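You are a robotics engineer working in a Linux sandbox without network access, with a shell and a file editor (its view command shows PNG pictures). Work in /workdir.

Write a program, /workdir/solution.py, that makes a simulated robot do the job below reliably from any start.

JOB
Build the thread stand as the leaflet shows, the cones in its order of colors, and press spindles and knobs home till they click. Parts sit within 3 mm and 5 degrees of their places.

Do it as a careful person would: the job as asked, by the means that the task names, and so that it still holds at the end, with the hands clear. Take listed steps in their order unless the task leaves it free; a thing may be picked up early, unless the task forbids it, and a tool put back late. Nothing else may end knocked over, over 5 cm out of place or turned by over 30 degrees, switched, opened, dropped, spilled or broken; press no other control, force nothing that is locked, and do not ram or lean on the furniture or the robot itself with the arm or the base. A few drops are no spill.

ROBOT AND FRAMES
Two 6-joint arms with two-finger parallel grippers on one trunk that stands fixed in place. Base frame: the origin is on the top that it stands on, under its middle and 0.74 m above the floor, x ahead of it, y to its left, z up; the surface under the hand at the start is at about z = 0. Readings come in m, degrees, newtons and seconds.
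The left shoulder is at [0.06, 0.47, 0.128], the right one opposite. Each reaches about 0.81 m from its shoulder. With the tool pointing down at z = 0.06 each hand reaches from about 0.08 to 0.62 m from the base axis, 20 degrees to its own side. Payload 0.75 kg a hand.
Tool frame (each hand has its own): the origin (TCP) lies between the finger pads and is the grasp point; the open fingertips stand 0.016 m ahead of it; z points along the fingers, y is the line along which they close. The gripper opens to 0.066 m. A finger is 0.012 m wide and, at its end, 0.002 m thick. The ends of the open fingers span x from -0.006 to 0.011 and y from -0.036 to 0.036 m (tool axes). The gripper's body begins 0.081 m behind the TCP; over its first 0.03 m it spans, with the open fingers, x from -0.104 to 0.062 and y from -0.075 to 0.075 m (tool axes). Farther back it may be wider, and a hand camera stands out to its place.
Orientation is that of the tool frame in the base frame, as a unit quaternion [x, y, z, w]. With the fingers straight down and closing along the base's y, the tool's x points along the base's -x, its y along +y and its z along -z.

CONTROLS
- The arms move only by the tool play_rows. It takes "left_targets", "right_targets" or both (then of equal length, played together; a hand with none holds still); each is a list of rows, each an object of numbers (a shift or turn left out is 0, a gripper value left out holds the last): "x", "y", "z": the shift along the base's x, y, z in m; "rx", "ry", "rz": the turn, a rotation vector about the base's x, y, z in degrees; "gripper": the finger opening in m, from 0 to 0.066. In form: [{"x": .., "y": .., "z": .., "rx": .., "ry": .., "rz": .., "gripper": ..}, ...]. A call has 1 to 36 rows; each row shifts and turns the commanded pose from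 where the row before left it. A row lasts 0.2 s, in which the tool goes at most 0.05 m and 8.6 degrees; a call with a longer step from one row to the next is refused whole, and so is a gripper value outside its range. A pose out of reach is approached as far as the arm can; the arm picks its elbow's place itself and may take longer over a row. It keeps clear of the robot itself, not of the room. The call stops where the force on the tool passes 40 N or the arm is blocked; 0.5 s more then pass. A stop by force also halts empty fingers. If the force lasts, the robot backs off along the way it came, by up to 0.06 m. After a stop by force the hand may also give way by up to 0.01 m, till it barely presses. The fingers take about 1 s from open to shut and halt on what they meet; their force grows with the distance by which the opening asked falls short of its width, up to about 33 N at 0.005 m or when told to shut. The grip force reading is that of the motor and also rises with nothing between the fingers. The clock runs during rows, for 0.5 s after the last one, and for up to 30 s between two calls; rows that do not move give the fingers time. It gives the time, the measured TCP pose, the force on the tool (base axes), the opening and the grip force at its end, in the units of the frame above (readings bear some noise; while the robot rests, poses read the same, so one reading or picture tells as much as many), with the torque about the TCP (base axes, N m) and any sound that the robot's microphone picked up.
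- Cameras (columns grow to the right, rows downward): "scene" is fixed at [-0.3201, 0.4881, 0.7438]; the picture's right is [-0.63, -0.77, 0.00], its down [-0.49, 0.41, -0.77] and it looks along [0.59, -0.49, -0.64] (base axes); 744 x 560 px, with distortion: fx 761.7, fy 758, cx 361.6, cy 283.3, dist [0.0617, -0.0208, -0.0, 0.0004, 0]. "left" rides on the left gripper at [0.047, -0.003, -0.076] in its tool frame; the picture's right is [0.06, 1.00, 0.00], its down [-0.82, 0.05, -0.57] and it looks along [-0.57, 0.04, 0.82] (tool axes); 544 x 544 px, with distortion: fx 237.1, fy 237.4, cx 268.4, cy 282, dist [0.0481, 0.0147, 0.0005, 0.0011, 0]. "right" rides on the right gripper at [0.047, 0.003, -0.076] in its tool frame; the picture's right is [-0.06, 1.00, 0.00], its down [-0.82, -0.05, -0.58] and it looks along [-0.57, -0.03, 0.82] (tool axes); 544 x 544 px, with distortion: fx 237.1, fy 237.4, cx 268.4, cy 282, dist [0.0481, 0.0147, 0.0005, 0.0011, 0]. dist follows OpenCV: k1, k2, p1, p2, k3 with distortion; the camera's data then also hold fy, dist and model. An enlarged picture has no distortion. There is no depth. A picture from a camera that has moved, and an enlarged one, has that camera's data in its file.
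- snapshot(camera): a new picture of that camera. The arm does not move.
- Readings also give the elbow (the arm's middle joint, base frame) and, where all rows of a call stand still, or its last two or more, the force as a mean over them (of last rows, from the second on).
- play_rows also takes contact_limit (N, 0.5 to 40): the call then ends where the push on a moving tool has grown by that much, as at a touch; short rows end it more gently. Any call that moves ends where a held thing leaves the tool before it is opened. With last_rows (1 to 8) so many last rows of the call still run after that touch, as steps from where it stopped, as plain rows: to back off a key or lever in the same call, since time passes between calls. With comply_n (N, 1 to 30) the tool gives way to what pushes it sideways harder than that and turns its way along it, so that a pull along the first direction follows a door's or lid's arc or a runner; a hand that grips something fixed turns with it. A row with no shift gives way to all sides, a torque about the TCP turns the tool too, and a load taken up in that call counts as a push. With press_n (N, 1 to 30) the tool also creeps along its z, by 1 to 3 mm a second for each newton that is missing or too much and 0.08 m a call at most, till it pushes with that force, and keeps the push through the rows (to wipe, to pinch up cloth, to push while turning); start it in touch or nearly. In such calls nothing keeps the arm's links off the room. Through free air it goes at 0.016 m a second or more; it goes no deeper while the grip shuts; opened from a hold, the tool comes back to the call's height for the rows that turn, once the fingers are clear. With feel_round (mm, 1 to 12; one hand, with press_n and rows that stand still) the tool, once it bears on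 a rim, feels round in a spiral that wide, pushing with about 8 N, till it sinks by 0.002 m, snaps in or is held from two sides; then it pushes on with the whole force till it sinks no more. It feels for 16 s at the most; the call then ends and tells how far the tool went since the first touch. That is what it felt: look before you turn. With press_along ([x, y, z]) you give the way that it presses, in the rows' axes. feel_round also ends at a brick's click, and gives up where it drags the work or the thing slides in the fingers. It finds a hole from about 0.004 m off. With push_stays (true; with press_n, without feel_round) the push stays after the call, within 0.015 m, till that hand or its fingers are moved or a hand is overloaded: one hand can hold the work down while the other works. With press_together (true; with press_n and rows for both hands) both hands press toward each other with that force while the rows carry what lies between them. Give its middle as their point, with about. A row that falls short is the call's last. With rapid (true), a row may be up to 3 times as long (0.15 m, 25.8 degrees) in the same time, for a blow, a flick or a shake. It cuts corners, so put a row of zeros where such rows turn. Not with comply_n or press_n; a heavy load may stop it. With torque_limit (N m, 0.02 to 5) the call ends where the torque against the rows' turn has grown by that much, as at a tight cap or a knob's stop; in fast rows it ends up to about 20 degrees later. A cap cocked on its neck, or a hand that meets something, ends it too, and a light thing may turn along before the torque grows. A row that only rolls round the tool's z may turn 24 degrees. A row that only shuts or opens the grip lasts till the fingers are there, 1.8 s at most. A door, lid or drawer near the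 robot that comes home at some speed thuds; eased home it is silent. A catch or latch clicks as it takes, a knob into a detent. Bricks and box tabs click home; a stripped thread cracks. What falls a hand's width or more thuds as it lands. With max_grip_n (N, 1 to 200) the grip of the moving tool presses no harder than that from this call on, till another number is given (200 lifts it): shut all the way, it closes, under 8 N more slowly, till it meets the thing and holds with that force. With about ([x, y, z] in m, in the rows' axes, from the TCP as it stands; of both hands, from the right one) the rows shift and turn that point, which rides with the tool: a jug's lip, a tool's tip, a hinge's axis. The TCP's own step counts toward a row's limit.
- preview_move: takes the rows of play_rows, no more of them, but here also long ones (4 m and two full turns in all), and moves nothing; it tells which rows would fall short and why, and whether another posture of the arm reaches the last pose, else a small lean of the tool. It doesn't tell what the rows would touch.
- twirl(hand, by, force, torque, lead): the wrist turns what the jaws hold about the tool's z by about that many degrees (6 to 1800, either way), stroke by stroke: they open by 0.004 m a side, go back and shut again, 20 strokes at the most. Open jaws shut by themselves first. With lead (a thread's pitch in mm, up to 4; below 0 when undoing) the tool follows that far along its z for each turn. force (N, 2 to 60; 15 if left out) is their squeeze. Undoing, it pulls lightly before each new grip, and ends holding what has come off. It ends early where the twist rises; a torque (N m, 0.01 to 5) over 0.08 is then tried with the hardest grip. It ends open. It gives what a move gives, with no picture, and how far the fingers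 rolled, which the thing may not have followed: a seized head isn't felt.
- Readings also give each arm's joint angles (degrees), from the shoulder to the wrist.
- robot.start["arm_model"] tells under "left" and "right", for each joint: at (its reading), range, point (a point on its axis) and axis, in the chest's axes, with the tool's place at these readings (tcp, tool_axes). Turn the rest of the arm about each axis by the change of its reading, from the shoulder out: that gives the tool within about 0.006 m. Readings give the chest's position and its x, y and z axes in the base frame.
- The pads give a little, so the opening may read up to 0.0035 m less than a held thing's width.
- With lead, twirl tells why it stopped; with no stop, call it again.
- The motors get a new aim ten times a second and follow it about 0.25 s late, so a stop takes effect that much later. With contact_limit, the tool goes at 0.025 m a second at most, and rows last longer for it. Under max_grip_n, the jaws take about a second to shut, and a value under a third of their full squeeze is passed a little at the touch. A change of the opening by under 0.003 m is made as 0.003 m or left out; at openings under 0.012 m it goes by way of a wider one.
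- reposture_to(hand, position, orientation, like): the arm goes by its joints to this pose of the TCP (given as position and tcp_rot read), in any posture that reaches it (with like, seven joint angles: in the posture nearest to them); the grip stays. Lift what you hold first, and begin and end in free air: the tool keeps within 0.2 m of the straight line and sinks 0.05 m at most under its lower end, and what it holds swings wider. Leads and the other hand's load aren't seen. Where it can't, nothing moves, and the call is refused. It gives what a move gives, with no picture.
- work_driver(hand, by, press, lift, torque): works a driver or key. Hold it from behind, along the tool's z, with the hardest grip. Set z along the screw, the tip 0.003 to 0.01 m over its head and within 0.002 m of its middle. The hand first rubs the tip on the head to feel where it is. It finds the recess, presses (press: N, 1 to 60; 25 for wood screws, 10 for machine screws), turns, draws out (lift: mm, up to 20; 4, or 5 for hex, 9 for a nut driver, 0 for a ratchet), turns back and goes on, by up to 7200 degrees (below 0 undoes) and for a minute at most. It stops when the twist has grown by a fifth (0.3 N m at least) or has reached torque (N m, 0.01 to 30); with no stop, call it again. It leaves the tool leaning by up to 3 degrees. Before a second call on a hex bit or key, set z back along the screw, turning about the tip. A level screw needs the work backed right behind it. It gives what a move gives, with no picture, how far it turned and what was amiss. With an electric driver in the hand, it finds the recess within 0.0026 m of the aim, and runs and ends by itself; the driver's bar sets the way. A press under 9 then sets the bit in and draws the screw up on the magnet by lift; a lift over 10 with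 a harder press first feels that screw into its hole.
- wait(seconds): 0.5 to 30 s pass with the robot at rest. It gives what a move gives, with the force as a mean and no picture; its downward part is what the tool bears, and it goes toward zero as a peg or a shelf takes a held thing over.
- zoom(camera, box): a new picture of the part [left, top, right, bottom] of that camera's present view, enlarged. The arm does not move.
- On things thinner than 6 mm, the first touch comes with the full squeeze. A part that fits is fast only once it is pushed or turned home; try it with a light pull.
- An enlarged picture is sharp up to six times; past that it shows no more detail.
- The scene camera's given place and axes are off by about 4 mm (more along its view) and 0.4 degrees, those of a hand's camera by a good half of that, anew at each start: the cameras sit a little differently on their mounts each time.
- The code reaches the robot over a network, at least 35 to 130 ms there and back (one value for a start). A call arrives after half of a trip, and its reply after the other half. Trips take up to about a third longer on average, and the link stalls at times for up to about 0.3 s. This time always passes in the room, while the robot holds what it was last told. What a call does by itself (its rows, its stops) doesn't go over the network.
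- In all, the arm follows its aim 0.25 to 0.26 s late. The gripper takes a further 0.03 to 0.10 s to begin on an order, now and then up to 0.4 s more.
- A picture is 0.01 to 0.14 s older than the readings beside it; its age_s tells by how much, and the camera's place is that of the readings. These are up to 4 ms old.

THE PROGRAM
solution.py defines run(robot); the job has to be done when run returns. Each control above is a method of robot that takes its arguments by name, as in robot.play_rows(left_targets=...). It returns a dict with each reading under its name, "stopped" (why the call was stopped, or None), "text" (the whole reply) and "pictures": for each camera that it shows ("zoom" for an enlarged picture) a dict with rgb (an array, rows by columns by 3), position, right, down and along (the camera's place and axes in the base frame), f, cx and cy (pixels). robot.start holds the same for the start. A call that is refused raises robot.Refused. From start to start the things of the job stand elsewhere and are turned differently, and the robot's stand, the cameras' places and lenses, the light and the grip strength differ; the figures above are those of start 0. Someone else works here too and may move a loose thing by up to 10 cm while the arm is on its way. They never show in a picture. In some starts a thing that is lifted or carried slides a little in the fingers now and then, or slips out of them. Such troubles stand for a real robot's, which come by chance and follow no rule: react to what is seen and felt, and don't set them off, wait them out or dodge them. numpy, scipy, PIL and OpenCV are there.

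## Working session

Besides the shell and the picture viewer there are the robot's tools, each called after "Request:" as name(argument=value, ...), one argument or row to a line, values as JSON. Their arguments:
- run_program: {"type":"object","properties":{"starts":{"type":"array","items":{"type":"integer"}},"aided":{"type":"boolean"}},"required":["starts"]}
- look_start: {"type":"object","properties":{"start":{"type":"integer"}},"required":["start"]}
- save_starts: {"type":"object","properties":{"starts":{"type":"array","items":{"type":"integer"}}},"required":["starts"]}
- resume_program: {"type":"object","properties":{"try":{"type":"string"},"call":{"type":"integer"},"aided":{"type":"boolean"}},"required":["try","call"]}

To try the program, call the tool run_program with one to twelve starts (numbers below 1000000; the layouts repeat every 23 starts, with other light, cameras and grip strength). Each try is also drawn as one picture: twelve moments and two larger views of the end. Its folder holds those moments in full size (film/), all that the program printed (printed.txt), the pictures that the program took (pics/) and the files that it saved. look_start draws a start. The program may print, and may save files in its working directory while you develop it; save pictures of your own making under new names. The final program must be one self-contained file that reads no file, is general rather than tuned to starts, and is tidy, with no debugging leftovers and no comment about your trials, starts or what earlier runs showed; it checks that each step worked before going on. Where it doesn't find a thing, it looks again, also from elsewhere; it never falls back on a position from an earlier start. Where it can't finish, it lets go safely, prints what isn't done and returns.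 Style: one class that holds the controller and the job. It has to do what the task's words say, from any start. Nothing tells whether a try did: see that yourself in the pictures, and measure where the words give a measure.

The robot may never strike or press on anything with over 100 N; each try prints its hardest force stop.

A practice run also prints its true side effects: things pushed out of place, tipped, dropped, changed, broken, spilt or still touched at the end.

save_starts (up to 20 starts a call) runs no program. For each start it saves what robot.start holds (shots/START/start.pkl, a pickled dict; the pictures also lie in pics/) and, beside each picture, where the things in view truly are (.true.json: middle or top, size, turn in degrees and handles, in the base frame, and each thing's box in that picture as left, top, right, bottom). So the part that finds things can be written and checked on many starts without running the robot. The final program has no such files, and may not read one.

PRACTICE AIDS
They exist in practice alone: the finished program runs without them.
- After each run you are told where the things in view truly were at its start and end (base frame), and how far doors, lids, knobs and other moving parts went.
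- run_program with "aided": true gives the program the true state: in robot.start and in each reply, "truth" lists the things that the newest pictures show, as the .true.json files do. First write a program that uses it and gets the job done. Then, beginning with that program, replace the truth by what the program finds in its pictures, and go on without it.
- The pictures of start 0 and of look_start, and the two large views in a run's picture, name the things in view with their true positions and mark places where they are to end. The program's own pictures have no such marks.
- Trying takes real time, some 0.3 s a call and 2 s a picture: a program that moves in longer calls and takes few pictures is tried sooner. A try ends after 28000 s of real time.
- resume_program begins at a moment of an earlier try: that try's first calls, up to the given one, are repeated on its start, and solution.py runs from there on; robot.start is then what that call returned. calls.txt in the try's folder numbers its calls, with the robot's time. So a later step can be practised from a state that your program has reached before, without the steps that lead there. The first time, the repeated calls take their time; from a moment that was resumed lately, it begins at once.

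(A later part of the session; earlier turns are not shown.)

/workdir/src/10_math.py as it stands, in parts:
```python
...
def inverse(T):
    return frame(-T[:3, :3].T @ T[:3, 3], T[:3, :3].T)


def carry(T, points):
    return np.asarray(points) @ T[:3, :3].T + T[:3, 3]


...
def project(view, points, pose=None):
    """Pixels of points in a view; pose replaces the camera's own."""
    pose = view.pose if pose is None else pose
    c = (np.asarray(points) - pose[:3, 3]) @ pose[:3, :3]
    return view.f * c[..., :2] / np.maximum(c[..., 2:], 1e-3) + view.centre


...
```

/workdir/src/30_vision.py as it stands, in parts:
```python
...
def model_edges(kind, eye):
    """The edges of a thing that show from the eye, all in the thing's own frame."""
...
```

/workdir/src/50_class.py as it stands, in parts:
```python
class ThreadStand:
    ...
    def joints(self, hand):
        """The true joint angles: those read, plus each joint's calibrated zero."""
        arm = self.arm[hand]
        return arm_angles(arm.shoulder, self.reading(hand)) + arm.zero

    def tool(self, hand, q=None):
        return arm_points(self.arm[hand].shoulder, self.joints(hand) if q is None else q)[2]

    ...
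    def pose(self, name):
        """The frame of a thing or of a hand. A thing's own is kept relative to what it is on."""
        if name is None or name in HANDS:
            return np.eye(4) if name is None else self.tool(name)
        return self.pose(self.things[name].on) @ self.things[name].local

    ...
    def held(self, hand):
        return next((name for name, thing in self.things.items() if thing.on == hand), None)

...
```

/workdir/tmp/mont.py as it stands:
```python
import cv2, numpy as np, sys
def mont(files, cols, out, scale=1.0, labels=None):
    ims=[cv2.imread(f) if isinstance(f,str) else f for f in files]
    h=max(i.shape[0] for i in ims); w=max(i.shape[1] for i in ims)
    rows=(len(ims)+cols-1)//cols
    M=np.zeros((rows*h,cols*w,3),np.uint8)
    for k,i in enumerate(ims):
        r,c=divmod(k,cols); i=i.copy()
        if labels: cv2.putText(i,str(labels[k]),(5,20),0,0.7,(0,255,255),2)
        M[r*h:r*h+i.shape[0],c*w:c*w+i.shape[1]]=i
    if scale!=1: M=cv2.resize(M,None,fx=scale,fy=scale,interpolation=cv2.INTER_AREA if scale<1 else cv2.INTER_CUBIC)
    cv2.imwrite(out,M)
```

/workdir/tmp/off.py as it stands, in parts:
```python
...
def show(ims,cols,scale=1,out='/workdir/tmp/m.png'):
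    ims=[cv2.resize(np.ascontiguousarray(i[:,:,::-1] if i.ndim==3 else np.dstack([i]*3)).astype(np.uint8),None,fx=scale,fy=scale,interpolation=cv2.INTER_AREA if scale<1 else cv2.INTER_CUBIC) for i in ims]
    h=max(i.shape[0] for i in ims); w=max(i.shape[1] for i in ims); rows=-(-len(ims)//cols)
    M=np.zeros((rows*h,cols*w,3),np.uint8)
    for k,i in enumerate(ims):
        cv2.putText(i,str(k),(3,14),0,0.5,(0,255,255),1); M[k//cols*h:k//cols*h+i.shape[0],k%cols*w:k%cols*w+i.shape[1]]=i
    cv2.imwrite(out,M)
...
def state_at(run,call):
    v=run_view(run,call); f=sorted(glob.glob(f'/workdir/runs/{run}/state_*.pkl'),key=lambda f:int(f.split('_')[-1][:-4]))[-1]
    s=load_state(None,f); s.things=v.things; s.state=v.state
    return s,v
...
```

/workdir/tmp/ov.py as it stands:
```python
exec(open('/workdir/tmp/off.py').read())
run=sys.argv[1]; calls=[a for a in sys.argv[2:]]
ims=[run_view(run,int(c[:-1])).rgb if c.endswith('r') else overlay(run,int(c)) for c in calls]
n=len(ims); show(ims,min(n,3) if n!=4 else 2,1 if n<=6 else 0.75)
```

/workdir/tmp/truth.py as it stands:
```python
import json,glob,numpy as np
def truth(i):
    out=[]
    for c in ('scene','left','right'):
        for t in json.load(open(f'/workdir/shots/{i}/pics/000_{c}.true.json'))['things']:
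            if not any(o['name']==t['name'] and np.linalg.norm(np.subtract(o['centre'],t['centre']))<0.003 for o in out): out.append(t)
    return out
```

```bash
cd /workdir && cat runs/035_start0/log.txt | grep -E "pinch|hold pad|try|lowered|TROUBLE|post|GONE|spotted" | cut -c1-190; grep "measure base" runs/035_start0/log.txt | tail -5
```

```text
[243 398s]   pinch 43.7 0.9
[245 400s]   hold pad 4 0.64 58 moved [-1.02  0.22 -0.45] [-0.02 -0.36  0.01] w 43.7
[249 412s]   hold pad 4 0.69 63 moved [ 0.05 -0.02 -0.04] [-0.08  0.    0.02] w 43.7
[256 420s]   try [-0.4 -0.4  8. ] [-0.5 -0.   4.8] [ 0.2 -0.5  1.4] [ 0.2 -0.5  1.4] [ 0.4 -0.3 -1. ] [ 0.4 -0.  -4.3]
[257 424s]   lowered [ 0.33 -0.15 -0.03] F[-0.2 -0.2  4.6] w43.7 stop=None
[272 446s]   pinch 44.4 1.1
[274 448s]   hold pad 1 0.5 55 moved [-1.02 -0.67  0.68] [ 1.05 -0.62  0.01] w 44.4
[277 456s]   hold pad 1 0.65 72 moved [ 0.1  -0.06 -0.29] [-0.34  0.16 -0.01] w 44.4
[285 465s]   try [ 0.2  0.6 -0.5] [ 0.5 -0.3 -1.4] [-0.1 -0.1 -1.1] [-0.4 -0.3  0.8] [-0.1  0.1 -4.3] [-0.2  0.2 -8.8]
[287 470s]   lowered [-0.4   0.08 -1.2 ] F[1.5 7.2 2.4] w44.4 stop=None
[304 494s]   pinch 43.7 0.7
[306 497s]   hold pad 2 0.57 64 moved [ 0.73 -0.72 -0.48] [-0.32  0.08 -0.  ] w 43.7
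[309 502s]   hold pad 2 0.45 51 moved [ 0.05  0.04 -0.11] [-0.1  -0.13 -0.  ] w 43.7
[316 511s]   try [ 1.1 -0.9  6.3] [0.3 1.  4.1] [ 0.6 -0.2  0.7] [ 0.6 -0.2  0.7] [ 1.8 -0.2 -1. ] [ 0.8  0.7 -3.9]
[317 514s]   lowered [1.02 0.51 0.55] F[1.5 0.3 3.8] w43.7 stop=None
[332 534s]   pinch 42.9 1.8
[336 539s]   pinch 44.8 2.1
[338 542s]   hold pad 3 0.72 73 moved [-1.68 -0.79  1.08] [ 1.03  0.   -0.18] w 44.4
[341 546s]   hold pad 3 0.7 71 moved [-0.03 -0.02  0.03] [ 0.05  0.   -0.01] w 44.4
[349 555s]   try [-0.1  0.   7.2] [-1.3 -0.7  4.4] [-0.4 -0.9  2.8] [-0.4 -0.3  2.1] [ 0.3  0.1 -1. ] [ 0.6  0.  -4.9]
[350 559s]   lowered [ 0.35 -0.16  0.7 ] F[1.8 0.3 3.4] w44.4 stop=None
[371 587s]   try [ 1.1 -0.7  6. ] [0.  1.  4.4] [0.6 0.5 1.9] [0.6 0.5 1.9] [ 0.8 -0.4 -0.4] [ 0.1  0.1 -6.2]
[372 590s]   lowered [-0.75 -1.21  1.03] F[0.9 1.4 3.3] w35.2 stop=None
[398 627s]   try [-0.7 -0.7  4.2] [-1.  -0.1  3.2] [-0.7  0.1  3.1] [-0.5 -0.4  2.5] [-0.2  0.6  0.8] [-0.3  0.6 -4.8]
[401 633s]   lowered [0.38 0.04 2.72] F[ -3.8 -11.8  -2.2] w33.7 stop=None
[428 672s]   try [-0.1  0.1  5.5] [-1.  -0.1  4.2] [-0.4 -0.6  3.4] [-0.5 -0.3  3.1] [ 0.2  0.5 -1.6] [ 0.4  0.4 -5.1]
[429 676s]   lowered [1.12 0.81 0.4 ] F[ 0.5 -1.2  3.8] w35.2 stop=None
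[451 704s]   try [ 0.7 -0.2  7.4] [-0.7  0.1  5.5] [-0.3  0.1  1.5] [-0.3  0.1  1.5] [-0.  -0.3 -2.2] [-0.1 -0.4 -4.6]
[452 708s]   lowered [-0.11 -0.11 -0.39] F[1.3 0.5 3.7] w35.5 stop=None
[455 711s] pick post 1 left lean 38 cost 3.7 
[457 717s]   measure post 1 0.69 109 [ 0.32  0.53 -0.01] [ 0.18 -0.12] [0.22 0.22 0.09]
[468 731s]   hold post 1 0.77 105 moved [-0.38 -0.64 -1.06] [ 0.61  0.28 -0.48] w 10.4
[468 731s] mate post 1 5 cost 0.2 0
[471 739s]   hold post 1 0.68 93 moved [ 0.   -0.38 -0.62] [-0.48  0.21  0.38] w 10.4
[488 759s]   try [0.6 0.3 7.2] [-0.3 -0.6  5.7] [0.8 0.4 1.8] [-0.9 -0.7  2.2] [ 0.1 -0.5 -0. ] [ 0.3 -1.6 -0.8]
[494 766s]   try [0.1 0.9 1.7] [0.  1.3 0.7] [ 0.5 -0.7  4.1] [0.8 0.2 1.5] [-0.1  0.4 -1.1] [-0.2 -0.1 -3. ]
[495 768s] TROUBLE the post 1 did not go in
[495 768s] mate post 1 5 cost 0.2 0
[498 770s]   hold post 1 0.72 99 moved [ 1.39 -0.45 -0.79] [-0.45  0.23  0.36] w 10.4
[505 778s]   try [-0.3 -0.5  6.9] [-0.1 -0.1  2.7] [0.6 0.1 2.2] [0.6 0.1 2.2] [ 1.1 -1.5  0.1] [ 2.5 -2.9  0. ]
[512 787s]   try [-1.2  0.2  4.2] [0.3 0.5 4.6] [1.3 0.  3.5] [-0.4  0.1  2.6] [ 0.  -0.9  2.3] [ 1.8 -3.3  0.2]
[513 788s] TROUBLE the post 1 did not go in
[513 788s] mate post 1 5 cost 0.3 0
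[516 791s]   hold post 1 0.69 94 moved [ 1.09 -0.01 -0.84] [-0.52  0.    0.42] w 10.4
[517 791s] TROUBLE the base is not where it was
[517 791s] mate post 1 5 cost 0.3 0
[520 794s]   hold post 1 0.65 89 moved [-0.26 -0.08 -1.9 ] [-0.37  0.06  0.31] w 10.4
[529 805s]   try [-1.5  1.   3.1] [0.7 0.5 2.9] [-1.   0.5  1.8] [-0.6 -0.1  2.4] [ 0.5 -2.3  1.7] [ 1.3 -2.4  1.8]
[534 811s]   try [ 1.1 -1.1  7.6] [ 2.4 -0.7  9.8] [ 0.4 -0.4  1.6] [ 0.4 -0.4  1.6] [ 0.1 -1.1  2.9] [ 0.1 -3.4  1.9]
[535 813s] TROUBLE the post 1 did not go in
[535 813s] mate post 1 5 cost 0.5 0
[538 817s]   hold post 1 0.66 91 moved [0.79 0.03 1.16] [-0.18 -0.03  0.15] w 10.4
[545 825s]   try [-2.2  1.5  3.5] [-0.7 -1.5  5.2] [-0.   0.2  2.1] [-0.   0.2  2.1] [ 0.  -0.4  0.2] [-0.7 -0.9 -0.9]
[552 833s]   try [ 0.3 -0.7  6.8] [ 0.2 -1.4  5.8] [1.2 0.4 3.3] [0.1 0.6 3. ] [ 1.1 -1.7  0.4] [ 1.1 -3.5  0.4]
[553 835s] TROUBLE the post 1 did not go in
[553 835s] mate post 1 5 cost 0.8 0
[556 840s]   hold post 1 0.79 109 moved [ 4.1   0.52 -1.78] [-0.86 -0.31  0.74] w 10.4
[563 848s]   try [1.4 0.3 4.5] [0.6 0.4 4.3] [-0.2 -0.2  2. ] [-0.2 -0.2  2. ] [ 0.5 -0.9  1.6] [-0.5  0.3 -3.8]
[566 853s]   lowered [ 0.11 -0.84  4.97] F[-0.3 -4.9  3.1] w10.4 stop=None
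[569 857s]   measure post 1 0.58 93 [0.07 0.02 1.07] [ 0.01 -0.08] [0.46 0.52 0.08]
[569 857s] checkpoint put a post in place
[569 857s] pick post 2 left lean 0 cost 0.0 
[571 862s]   measure post 2 0.75 117 [-0.54  0.9   0.81] [-0.15  0.03] [0.13 0.12 0.56]
[578 871s]   hold post 2 0.68 87 moved [ 0.74  0.56 -0.87] [ 0.22 -0.23  0.  ] w 10.7
[578 871s] mate post 2 0 cost 0.0 0
[581 876s]   hold post 2 0.62 80 moved [ 0.03 -0.26 -0.15] [ 0.04  0.11 -0.  ] w 10.7
[590 886s]   try [ 0.1 -0.7  6.2] [-1.1 -0.6  4.4] [ 0.8 -0.2  1.5] [0.  0.7 1.6] [ 0.9 -0.4 -2.1] [ 0.3 -0.7 -5.2]
[591 888s]   lowered [ 1.2  -1.05  1.23] F[ 1.4 -2.3  8.6] w10.7 stop=None
[594 892s]   measure post 2 0.77 122 [-0.03 -0.31  0.49] [-0.12  0.05] [0.33 0.27 0.59]
[594 892s] checkpoint put a post in place
[517 791s]   measure base 0.83 20 [-0.    0.04 -0.02] [-0.  0.] [0.93 0.77 1.83]
[521 794s]   measure base 1.0 26 [-0.25  0.28 -0.12] [-0. -0.] [1.   0.62 1.84]
[539 817s]   measure base 1.0 28 [-0.01 -0.2   0.04] [ 0. -0.] [1.05 3.   1.87]
[557 840s]   measure base 1.0 24 [ 0.21  0.5  -0.03] [-0.  0.] [0.74 1.08 1.8 ]
[582 876s]   measure base 0.99 187 [-0.07  0.11  1.74] [ 0.01 -0.01] [0.04 0.05 0.28]
```

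```bash
cd /workdir && python3 tmp/ov.py 035_start0 470 471 472 517 556 569; python3 - <<'E'
exec(open('/workdir/tmp/off.py').read())
s,v=state_at('035_start0',471); print(np.degrees(s.joints('left')), s.tool('left')[:3,3])
E
```

```text
[-71.79  40.29  49.61   2.76  52.7   -4.07] [ 0.27 -0.16  0.16]
```

View /workdir/tmp/m.png

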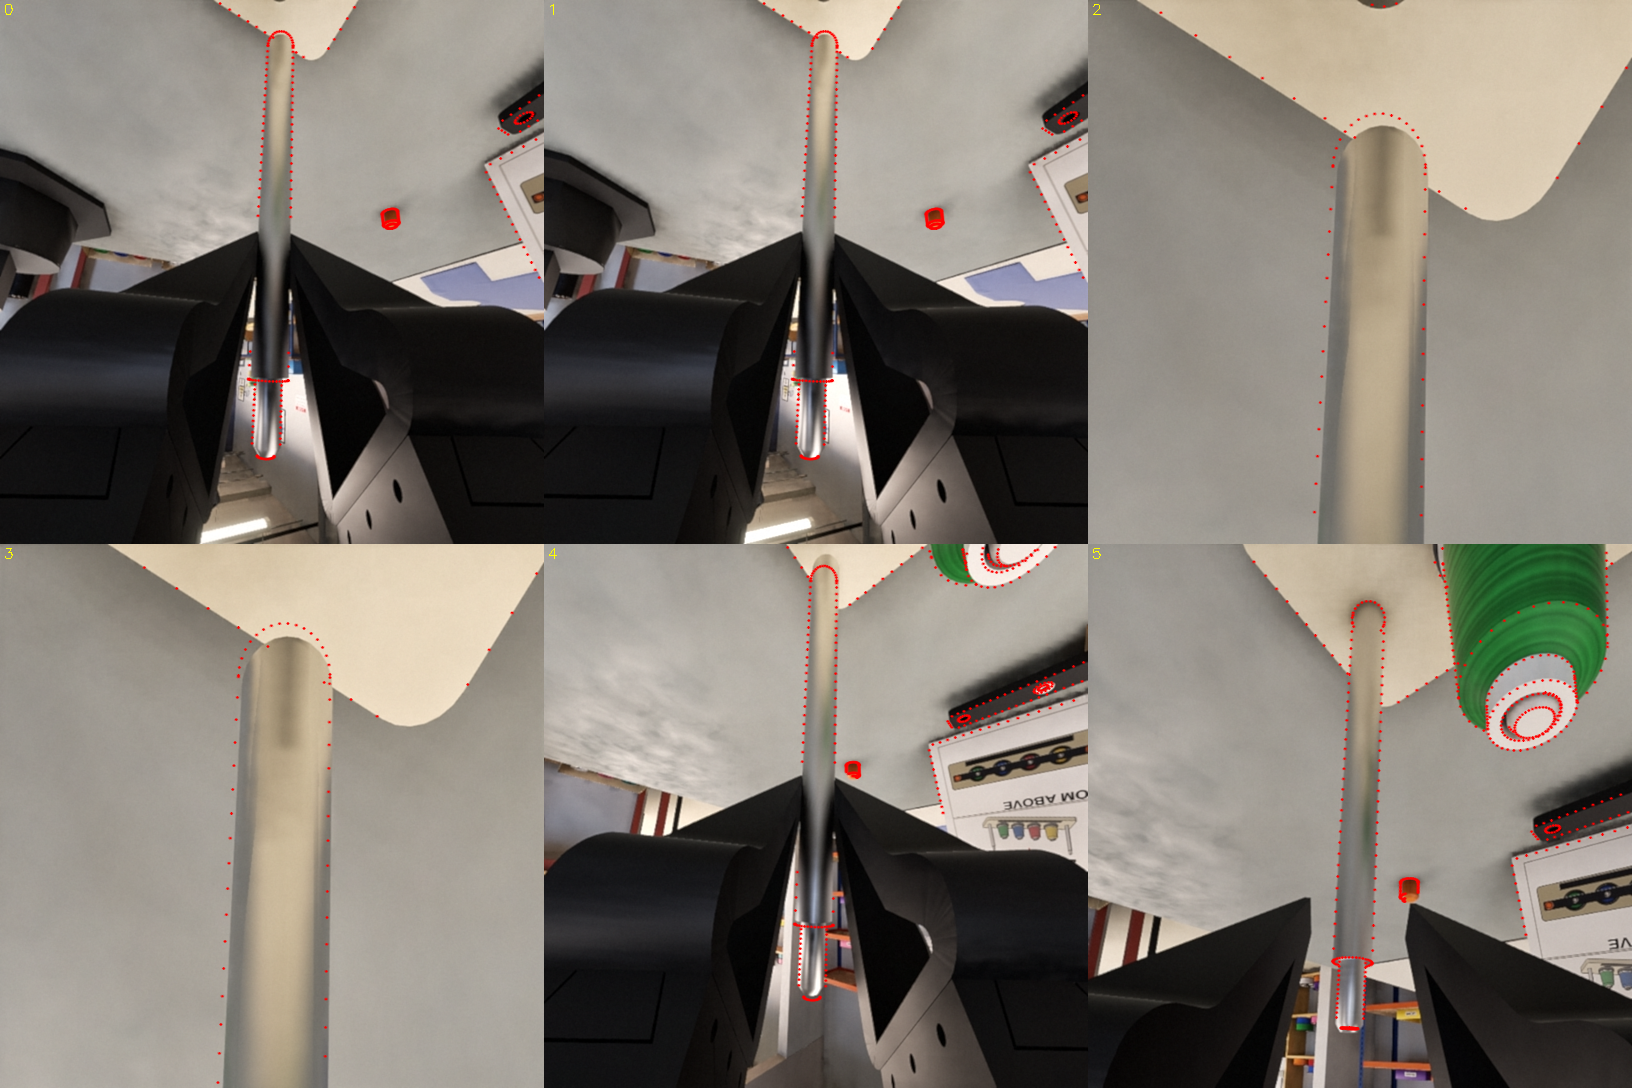

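```bash
cd /workdir && python3 - <<'E'
exec(open('/workdir/tmp/off.py').read())
ims=[]
for run,c in (('029_start0',92),('029_start0',163),('029_start0',224),('035_start0',582),('035_start0',472),('029_start0',197)):
    s,v=state_at(run,c); h=v.camera; n=s.held(h); T=v.tool@s.things[n].local
    p=project(v,T[:3,3]).astype(int); 
    y0=int(np.clip(p[1]-70,0,544-180)); x0=int(np.clip(p[0]-90,0,544-180))
    im=v.colours[y0:y0+180,x0:x0+180]; m=np.median(im,(0,1)); im=np.clip((im-m)*4+160,0,255).astype(np.uint8)
    im=cv2.resize(im,None,fx=3,fy=3,interpolation=cv2.INTER_CUBIC)
    e=model_edges(s.things[n].kind,carry(inverse(T),v.pose[:3,3]))
    for q in (project(v,carry(T,e[:,:3]))-(x0,y0)+.5)*3-.5:
        if abs(q).max()<900: cv2.circle(im,tuple(q.round().astype(int)),1,(255,0,0),-1)
    ims.append(im)
show(ims,3)
E
```

```text
(no output)
```

View /workdir/tmp/m.png

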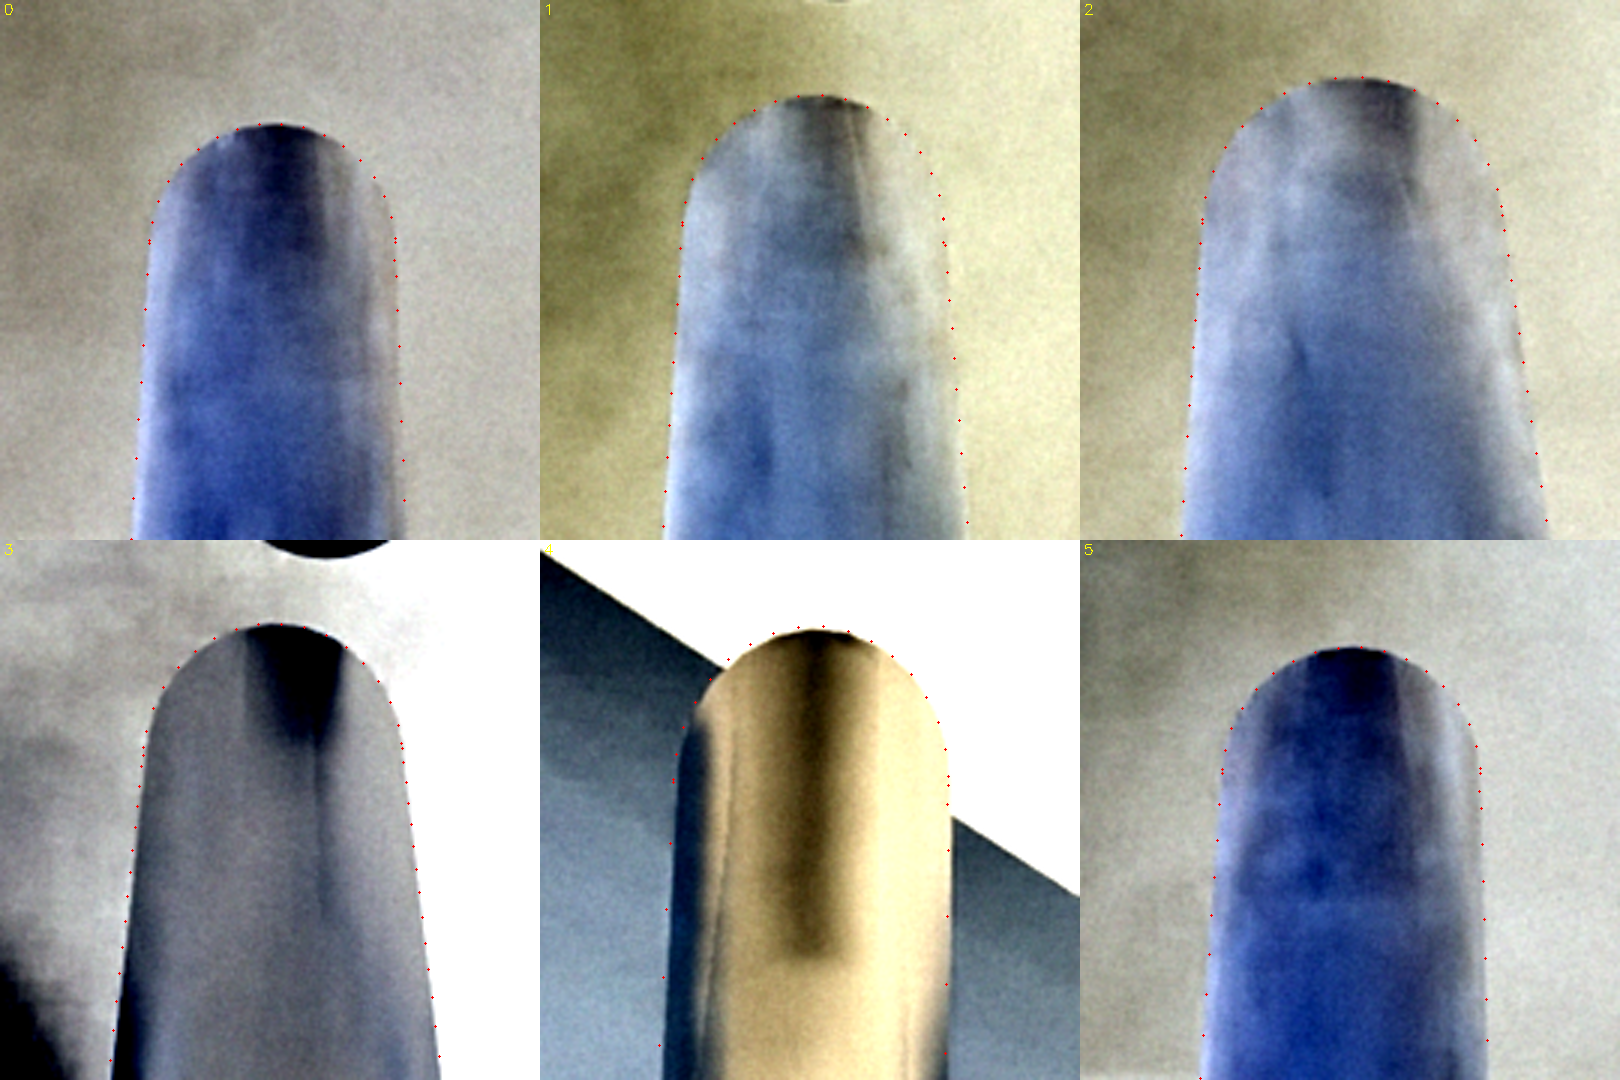

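```bash
cd /workdir && ls && wc -l src/*
```

```text
__pycache__
build.sh
exp
pics
runs
shots
solution.py
src
start0
tmp
   91 src/00_head.py
  124 src/10_math.py
   89 src/20_shapes.py
  184 src/30_vision.py
   84 src/40_spot.py
  390 src/50_class.py
  127 src/60_find.py
  142 src/70_plan.py
  233 src/75_handle.py
   66 src/80_job.py
 1530 total
```

```bash
cd /workdir && cat src/00_head.py src/10_math.py src/20_shapes.py
```

```text
"""Builds the thread stand: spindles, felt pads, cones, guide posts, guide bar and knobs."""
from itertools import permutations, product
from types import SimpleNamespace as Record

import cv2
import numpy as np
from scipy.optimize import least_squares
from scipy.spatial.transform import Rotation

HANDS = ("left", "right")
SIDE = {"left": 1.0, "right": -1.0}
UP = np.array([0.0, 0.0, 1.0])

# The arms: link lengths (m), joint limits and the half width of each joint's friction band (rad).
UPPER_ARM, UPPER_BEND, FOREARM, HAND = 0.30585, 0.19595, 0.3, 0.1997
JOINT_LOW = np.radians([-170, -98, 24, -170, 12, -170])
JOINT_HIGH = np.radians([170, 67, 168, 170, 121, 170])
FRICTION = np.radians([0.32, 0.54, 0.4, 0.17, 0.13, 0.32])
SAG = np.radians([0, 2.05, 1.63, 2.3, 0.8, 0])
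STIFFNESS = np.array([43, 265, 227, 10.4, 37, 10.4])
OPEN = 0.066
TIP = np.array([0.002, 0.0, 0.016])
SIGHT = np.array([-0.6, 0.0, 0.8])
CRUISE = 0.09

# A finger's cross sections, as z, span in x and span in y outward from its pad (tool frame, m).
FINGER = ((0.018, (-0.006, 0.010), (-0.001, 0.004)), (-0.03, (-0.02, 0.0175), (0.002, 0.03)),
          (-0.05, (-0.03, 0.022), (0.004, 0.03)), (-0.072, (-0.022, 0.022), (0.004, 0.03)))

# The stand's base, in its own axes: x along the holes from "1" to "4", y away from the number strip.
BASE_TOP = 0.021
HOLE_X = np.array([-0.148, -0.093, -0.031, 0.031, 0.093, 0.148])
HOLE_RADIUS = 0.0062
EYELET_X = HOLE_X[1:5]

# The rack that the rods come in, the rest under the bar and the leaflet (m).
RACK_TOP, RACK_FLOOR, REST_TOP = 0.0245, 0.005, 0.012
RACK_HOLES = [(x, y) for y in (-0.0225, 0.0225) for x in (-0.045, 0.0, 0.045)]
LEAFLET_SLOPE = np.radians(60)
DRAWN_CONES = np.array([(-0.025, 0.046, 0), (-0.0055, 0.043, 0), (0.0135, 0.040, 0), (0.033, 0.037, 0)])

# Colours, as spans of hue, saturation and brightness, with the table taken as white.
GAMMA = 2.1
CONE_COLOURS = ("red", "yellow", "green", "blue")
COLOURS = {
    "red": ((-18, 9), (0.5, 1), (0.15, 9)), "yellow": ((38, 62), (0.55, 1), (0.3, 9)),
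    "green": ((100, 165), (0.4, 1), (0.12, 9)), "blue": ((205, 248), (0.45, 1), (0.15, 9)),
    "orange": ((10, 29), (0.6, 1), (0.4, 9)), "wood": ((22, 44), (0.22, 0.58), (0.7, 9)),
    "dark": ((-40, 320), (0, 0.3), (0, 0.66)), "pale": ((-40, 320), (0, 0.24), (1.2, 9)),
    "table": ((-40, 320), (0, 0.15), (0.72, 1.2)),
}

# The turned parts, in mm from the foot up: outline (z, r), bore radius and rims (z, r, 1 if brighter outside).
TURNED = {
    "spindle": Record(outline=((0, 4.5), (2.5, 6), (93.5, 6), (96, 4.5)), bore=-1,
                      rims=((2.5, 6, 0), (93.5, 6, 0), (96, 4.5, 0))),
    "post": Record(outline=((0, 4.5), (2.5, 6), (151, 6), (151.01, 4), (168, 4), (171, 2.4)), bore=-1,
                   rims=((2.5, 6, 0), (151, 6, -1), (171, 2.4, -1))),
    "pad": Record(outline=((0, 24), (9, 24), (10, 23)), bore=6.8,
                  rims=((0, 24, 1), (9, 24, 0), (10, 7.8, 0), (9, 6.8, 0))),
    "cone": Record(outline=((0, 22), (4, 22), (8, 20.7), (58, 17), (63, 10), (70, 10)), bore=6.75,
                   rims=((0, 22, -1), (8, 20.7, 1), (58, 17, 0), (63, 10, -1), (70, 10, 0), (70, 6.75, 1))),
    "knob": Record(outline=((0, 9), (16.8, 9), (20, 6)), bore=-1,
                   rims=((0.3, 9, 0), (16.8, 9, 0), (20, 6, 0))),
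}

# Everything on the table, as name, kind and colour.
THINGS = [("base", "base", "pale"), ("leaflet", "leaflet", None), ("rack", "rack", "wood"), ("bar", "bar", "dark"), ("rest", "rest", None),
          *((f"{colour} cone", "cone", colour) for colour in CONE_COLOURS),
          *((f"{kind} {k + 1}", kind, colour) for kind, colour, n in (("pad", "dark", 4), ("knob", "orange", 2), ("spindle", None, 4), ("post", None, 2))
            for k in range(n))]

# How each kind is held: its width, the openings to come with and to close to, how deep in the fingers, at what heights and leans (degrees).
GRIP = {
    "spindle": Record(width=0.012, gape=0.024, pinch=0, depth=0.008, heights=(0.08, 0.092, 0.065), leans=(0, -4, 10, -10, 20, 30, 40, 57)),
    "post": Record(width=0.012, gape=0.024, pinch=0, depth=0.008, heights=(0.135, 0.11, 0.09, 0.075), leans=(0, 10, -10, 20, 30, 38, 46, 55)),
    "pad": Record(width=0.048, gape=0.064, pinch=0.0445, depth=0.003, heights=(0.005,), leans=(0, 10, -10, 20)),
    "cone": Record(width=0.036, gape=0.056, pinch=0, depth=0.008, heights=(0.048,), leans=(0, 10, -10, 20, 30, 55)),
    "knob": Record(width=0.018, gape=0.034, pinch=0, depth=0.008, heights=(0.011,), leans=(0, 10, -10, 20, 30, 50, 140)),
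    "bar": Record(width=0.022, gape=0.04, pinch=0, depth=0.006, heights=(0.0045,), leans=(0, 10, 20, 28, 35)),
}

# Where each kind goes: its foot's height over the base's top, how far it slides on or in, and how far short of home a catch stops it.
SEAT = {
    "spindle": Record(z=-0.016, slide=0.016, catch=0.0025), "post": Record(z=-0.016, slide=0.016, catch=0.0),
    "pad": Record(z=0.0, slide=0.08, catch=0.0), "cone": Record(z=0.01, slide=0.07, catch=0.0),
    "bar": Record(z=0.135, slide=0.02, catch=0.0), "knob": Record(z=0.144, slide=0.011, catch=0.0025),
}

# Places (x, y, lean) from which the hands look over the table, each on its own side.
OUTLOOKS = ((0.08, 0.21, 0), (0.25, 0.08, 0), (0.28, 0.31, 0), (0.43, 0.31, 8), (0.39, 0.1, 12))

def unit(v):
    return v / np.maximum(np.linalg.norm(v, axis=-1, keepdims=True), 1e-12)


def turn_z(a):
    c, s = np.cos(a), np.sin(a)
    return np.array([[c, -s, 0], [s, c, 0], [0, 0, 1.0]])


def turn_y(a):
    c, s = np.cos(a), np.sin(a)
    return np.array([[c, 0, s], [0, 1.0, 0], [-s, 0, c]])


def turn_x(a):
    c, s = np.cos(a), np.sin(a)
    return np.array([[1.0, 0, 0], [0, c, -s], [0, s, c]])


def turn(vector):
    return cv2.Rodrigues(np.asarray(vector, float))[0]


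def turn_vector(R):
    return Rotation.from_matrix(R).as_rotvec()


def frame(p=(0, 0, 0), R=np.eye(3)):
    T = np.eye(4)
    T[:3, :3], T[:3, 3] = R, p
    return T


def inverse(T):
    return frame(-T[:3, :3].T @ T[:3, 3], T[:3, :3].T)


def carry(T, points):
    return np.asarray(points) @ T[:3, :3].T + T[:3, 3]


def shifted(T, by):
    return frame(T[:3, 3] + by, T[:3, :3])


def level_pose(x, z):
    return frame((x[0], x[1], z), turn_z(x[2]))


def yaw_of(T):
    return np.arctan2(T[1, 0], T[0, 0])


def tool_axes(heading, lean=0.0):
    """Fingers down, leaning toward the heading; they close across it, the camera is behind."""
    return turn_z(heading) @ turn_y(np.pi - lean)


def arm_points(shoulder, q):
    """Elbow, wrist and tool frame of an arm with joint angles q."""
    waist = turn_z(q[0])
    elbow = shoulder + UPPER_ARM * (waist @ turn_y(q[1] + UPPER_BEND))[:, 2]
    fore = waist @ turn_y(q[1] + q[2])
    wrist = elbow + FOREARM * fore[:, 2]
    R = fore @ turn_z(q[3]) @ turn_y(q[4]) @ turn_z(q[5])
    return elbow, wrist, frame(wrist + HAND * R[:, 2], R)


def arm_angles(shoulder, T):
    """Joint angles for a tool frame, elbow up; the arm is stretched toward what is out of reach."""
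    w = T[:3, 3] - HAND * T[:3, 2] - shoulder
    bend = np.arccos(np.clip((w @ w - UPPER_ARM ** 2 - FOREARM ** 2) / (2 * UPPER_ARM * FOREARM), -1, 1))
    lift = np.arctan2(np.hypot(w[0], w[1]), w[2]) - np.arctan2(FOREARM * np.sin(bend), UPPER_ARM + FOREARM * np.cos(bend))
    waist = np.arctan2(w[1], w[0])
    M = (turn_z(waist) @ turn_y(lift + bend)).T @ T[:3, :3]
    return np.array([waist, lift - UPPER_BEND, bend + UPPER_BEND, np.arctan2(M[1, 2], M[0, 2]),
                     np.arccos(np.clip(M[2, 2], -1, 1)), np.arctan2(M[2, 1], -M[2, 0])])


def new_view(rgb):
    colours = np.ascontiguousarray(rgb, np.float32)
    grey = colours.mean(2)
    grain = float(np.abs(np.diff(cv2.blur(grey, (1, 3)), axis=1)).clip(0, 4).mean())
    return Record(colours=colours, grey=grey, grain=grain, free=np.pad(np.ones_like(grey[3:-3, 3:-3], np.uint8), 3), hsv=None)


def project(view, points, pose=None):
    """Pixels of points in a view; pose replaces the camera's own."""
    pose = view.pose if pose is None else pose
    c = (np.asarray(points) - pose[:3, 3]) @ pose[:3, :3]
    return view.f * c[..., :2] / np.maximum(c[..., 2:], 1e-3) + view.centre


def rays(view, pixels):
    n = (np.asarray(pixels, float) - view.centre) / view.f
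    return unit(np.concatenate([n, np.ones(n.shape[:-1] + (1,))], -1) @ view.pose[:3, :3].T)


def on_level(view, pixels, z):
    """Where the lines of sight through the pixels meet the level z."""
    d, eye = rays(view, pixels), view.pose[:3, 3]
    return eye + d * (z - eye[2]) / np.minimum(d[..., 2:], -1e-3)


def pixel_area(view, pixels, z):
    """How much of the level z one pixel covers."""
    d = rays(view, pixels)
    return (z - view.pose[2, 3]) ** 2 * (d @ view.pose[:3, 2] / np.maximum(-d[..., 2], 1e-3)) ** 3 / view.f ** 2


def sample(image, pixels, how=cv2.INTER_LINEAR):
    pixels = np.asarray(pixels, np.float32)
    flat = pixels if pixels.ndim == 3 else pixels.reshape(1, -1, 2)
    out = cv2.remap(image, np.clip(flat, -9, 9999), None, how, borderMode=cv2.BORDER_CONSTANT)
    return out.reshape(pixels.shape[:-1] + image.shape[2:])


def joint_torques(shoulder, q, point, force, moment=(0, 0, 0)):
    """What each joint has to give for the hand to push with a force at a point."""
    elbow, wrist, T = arm_points(shoulder, q)
    across, fore = turn_z(q[0])[:, 1], unit(wrist - elbow)
    axes = np.array([UP, across, across, fore, turn(q[3] * fore) @ across, T[:3, 2]])
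    return (axes * (np.cross(point - np.array([shoulder, shoulder, elbow, elbow, wrist, wrist]), force) + moment)).sum(1)

def balls_between(a, b, r_a, r_b=None):
    """A row of balls (x, y, z, radius) that fills a rod or a cone."""
    a, b, r_b = np.asarray(a, float), np.asarray(b, float), r_a if r_b is None else r_b
    n = int(np.ceil(np.linalg.norm(b - a) / (0.9 * min(r_a, r_b)))) + 1
    return np.linspace(np.r_[a, r_a], np.r_[b, r_b], n)


def balls_in_slab(x, y, z, r):
    xs, ys = (np.linspace(lo + r, hi - r, int(np.ceil((hi - lo) / (1.3 * r)))) for lo, hi in (x, y))
    return np.array([[a, b, z, r] for a in xs for b in ys])


def balls_in_ring(radius, z, r, n):
    a = np.arange(n) * 2 * np.pi / n
    return np.c_[radius * np.cos(a), radius * np.sin(a), np.full(n, z), np.full(n, r)]


def carry_balls(T, balls):
    return np.c_[carry(T, balls[:, :3]), balls[:, 3]]


BALLS = {
    "spindle": balls_between((0, 0, 0.005), (0, 0, 0.091), 0.0063),
    "post": np.r_[balls_between((0, 0, 0.005), (0, 0, 0.146), 0.0063), balls_between((0, 0, 0.154), (0, 0, 0.167), 0.0043)],
    "pad": np.r_[balls_in_ring(0.019, 0.005, 0.0055, 20), balls_in_ring(0.012, 0.005, 0.005, 8)],
    "cone": np.r_[balls_between((0, 0, 0.019), (0, 0, 0.050), 0.020, 0.016), [[0, 0, 0.061, 0.0105]],
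                  balls_in_ring(0.017, 0.005, 0.005, 14)],
    "knob": np.array([[0, 0, 0.009, 0.0095], [0, 0, 0.012, 0.0095]]),
    "bar": balls_in_slab((-0.16, 0.16), (-0.011, 0.011), 0.0045, 0.0055),
    "base": balls_in_slab((-0.168, 0.168), (-0.048, 0.036), -0.010, 0.0105),
    "rack": balls_in_slab((-0.067, 0.067), (-0.045, 0.045), 0.0125, 0.0125),
    "rest": np.concatenate([balls_between((x, -0.017, 0.006), (x, 0.017, 0.006), 0.007) for x in (-0.062, 0.062)]),
    "leaflet": np.r_[balls_in_slab((-0.215, 0.215), (0, 0.06), -0.008, 0.009), balls_in_slab((-0.22, 0.22), (0.04, 0.31), -0.018, 0.02),
                     [(x, y, -1.7 * (0.29 - y), 0.025) for x in (-0.19, 0.19) for y in np.arange(0.16, 0.28, 0.012)]],
}


def hand_boxes(opening):
    """The gripper as boxes (middle, half size) in the tool frame; the last four are its body."""
    w = 500 * opening
    finger = np.array([[-5, 9, w, w + 4, 11, 16], [-7, 10, w, w + 7, 5, 11], [-9, 12, w, w + 11, -1, 5],
                       [-13, 15, w + 1, w + 16, -10, -1], [-19, 20, w + 2, w + 23, -22, -10],
                       [-28, 28, w + 3, w + 29, -50, -22], [-21, 21, w + 5, w + 29, -78, -50]], float)
    body = np.array([[-28, 28, -77, 77, -102, -78], [20, 63, -12, 12, -90, -70],
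                     [-113, -28, -26, 26, -138, -96], [-36, 36, -36, 36, -225, -100]], float)
    spans = np.r_[finger, finger[:, [0, 1, 3, 2, 4, 5]] * [1, 1, -1, -1, 1, 1], body].reshape(-1, 3, 2) / 1000
    return spans.mean(2), (spans[:, :, 1] - spans[:, :, 0]) / 2


def undersides(boxes, T):
    """The height of each box's lowest corner."""
    middle, half = boxes
    return carry(T, middle)[:, 2] - half @ np.abs(T[2, :3])


def gap_to_boxes(boxes, T, balls):
    middle, half = boxes
    local = (balls[:, :3] - T[:3, 3]) @ T[:3, :3]
    near = np.linalg.norm(local - (-0.01, 0, -0.09), axis=1) - balls[:, 3] < 0.19
    if not near.any():
        return 0.05
    out = np.abs(local[near, None] - middle) - half
    gaps = np.linalg.norm(np.maximum(out, 0), axis=2) + np.minimum(out.max(2), 0)
    return float((gaps.min(1) - balls[near, 3]).min())


def gap_to_link(a, b, radius, balls):
    s = np.clip((balls[:, :3] - a) @ (b - a) / ((b - a) @ (b - a)), 0, 1)
    return float((np.linalg.norm(balls[:, :3] - a - s[:, None] * (b - a), axis=1) - balls[:, 3]).min() - radius)


def gap_to_balls(these, balls):
    middle = these[:, :3].mean(0)
    span = (np.linalg.norm(these[:, :3] - middle, axis=1) + these[:, 3]).max()
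    near = balls[np.linalg.norm(balls[:, :3] - middle, axis=1) - balls[:, 3] < span + 0.05]
    if not len(near):
        return 0.05
    return float((np.linalg.norm(these[:, None, :3] - near[:, :3], axis=2) - near[:, 3] - these[:, 3:]).min())



def blocked(eye, points, balls):
    """Which points the balls hide from the eye."""
    sight, to_ball, radius = points - eye, balls[:, :3] - eye, balls[:, 3] - 0.0015
    far = np.linalg.norm(sight, axis=1, keepdims=True)
    along = (sight / far) @ to_ball.T
    inside = radius ** 2 - (to_ball ** 2).sum(1) + along ** 2
    return ((inside > 0) & (along > 0) & (along - np.sqrt(np.abs(inside)) < far)).any(1)
```

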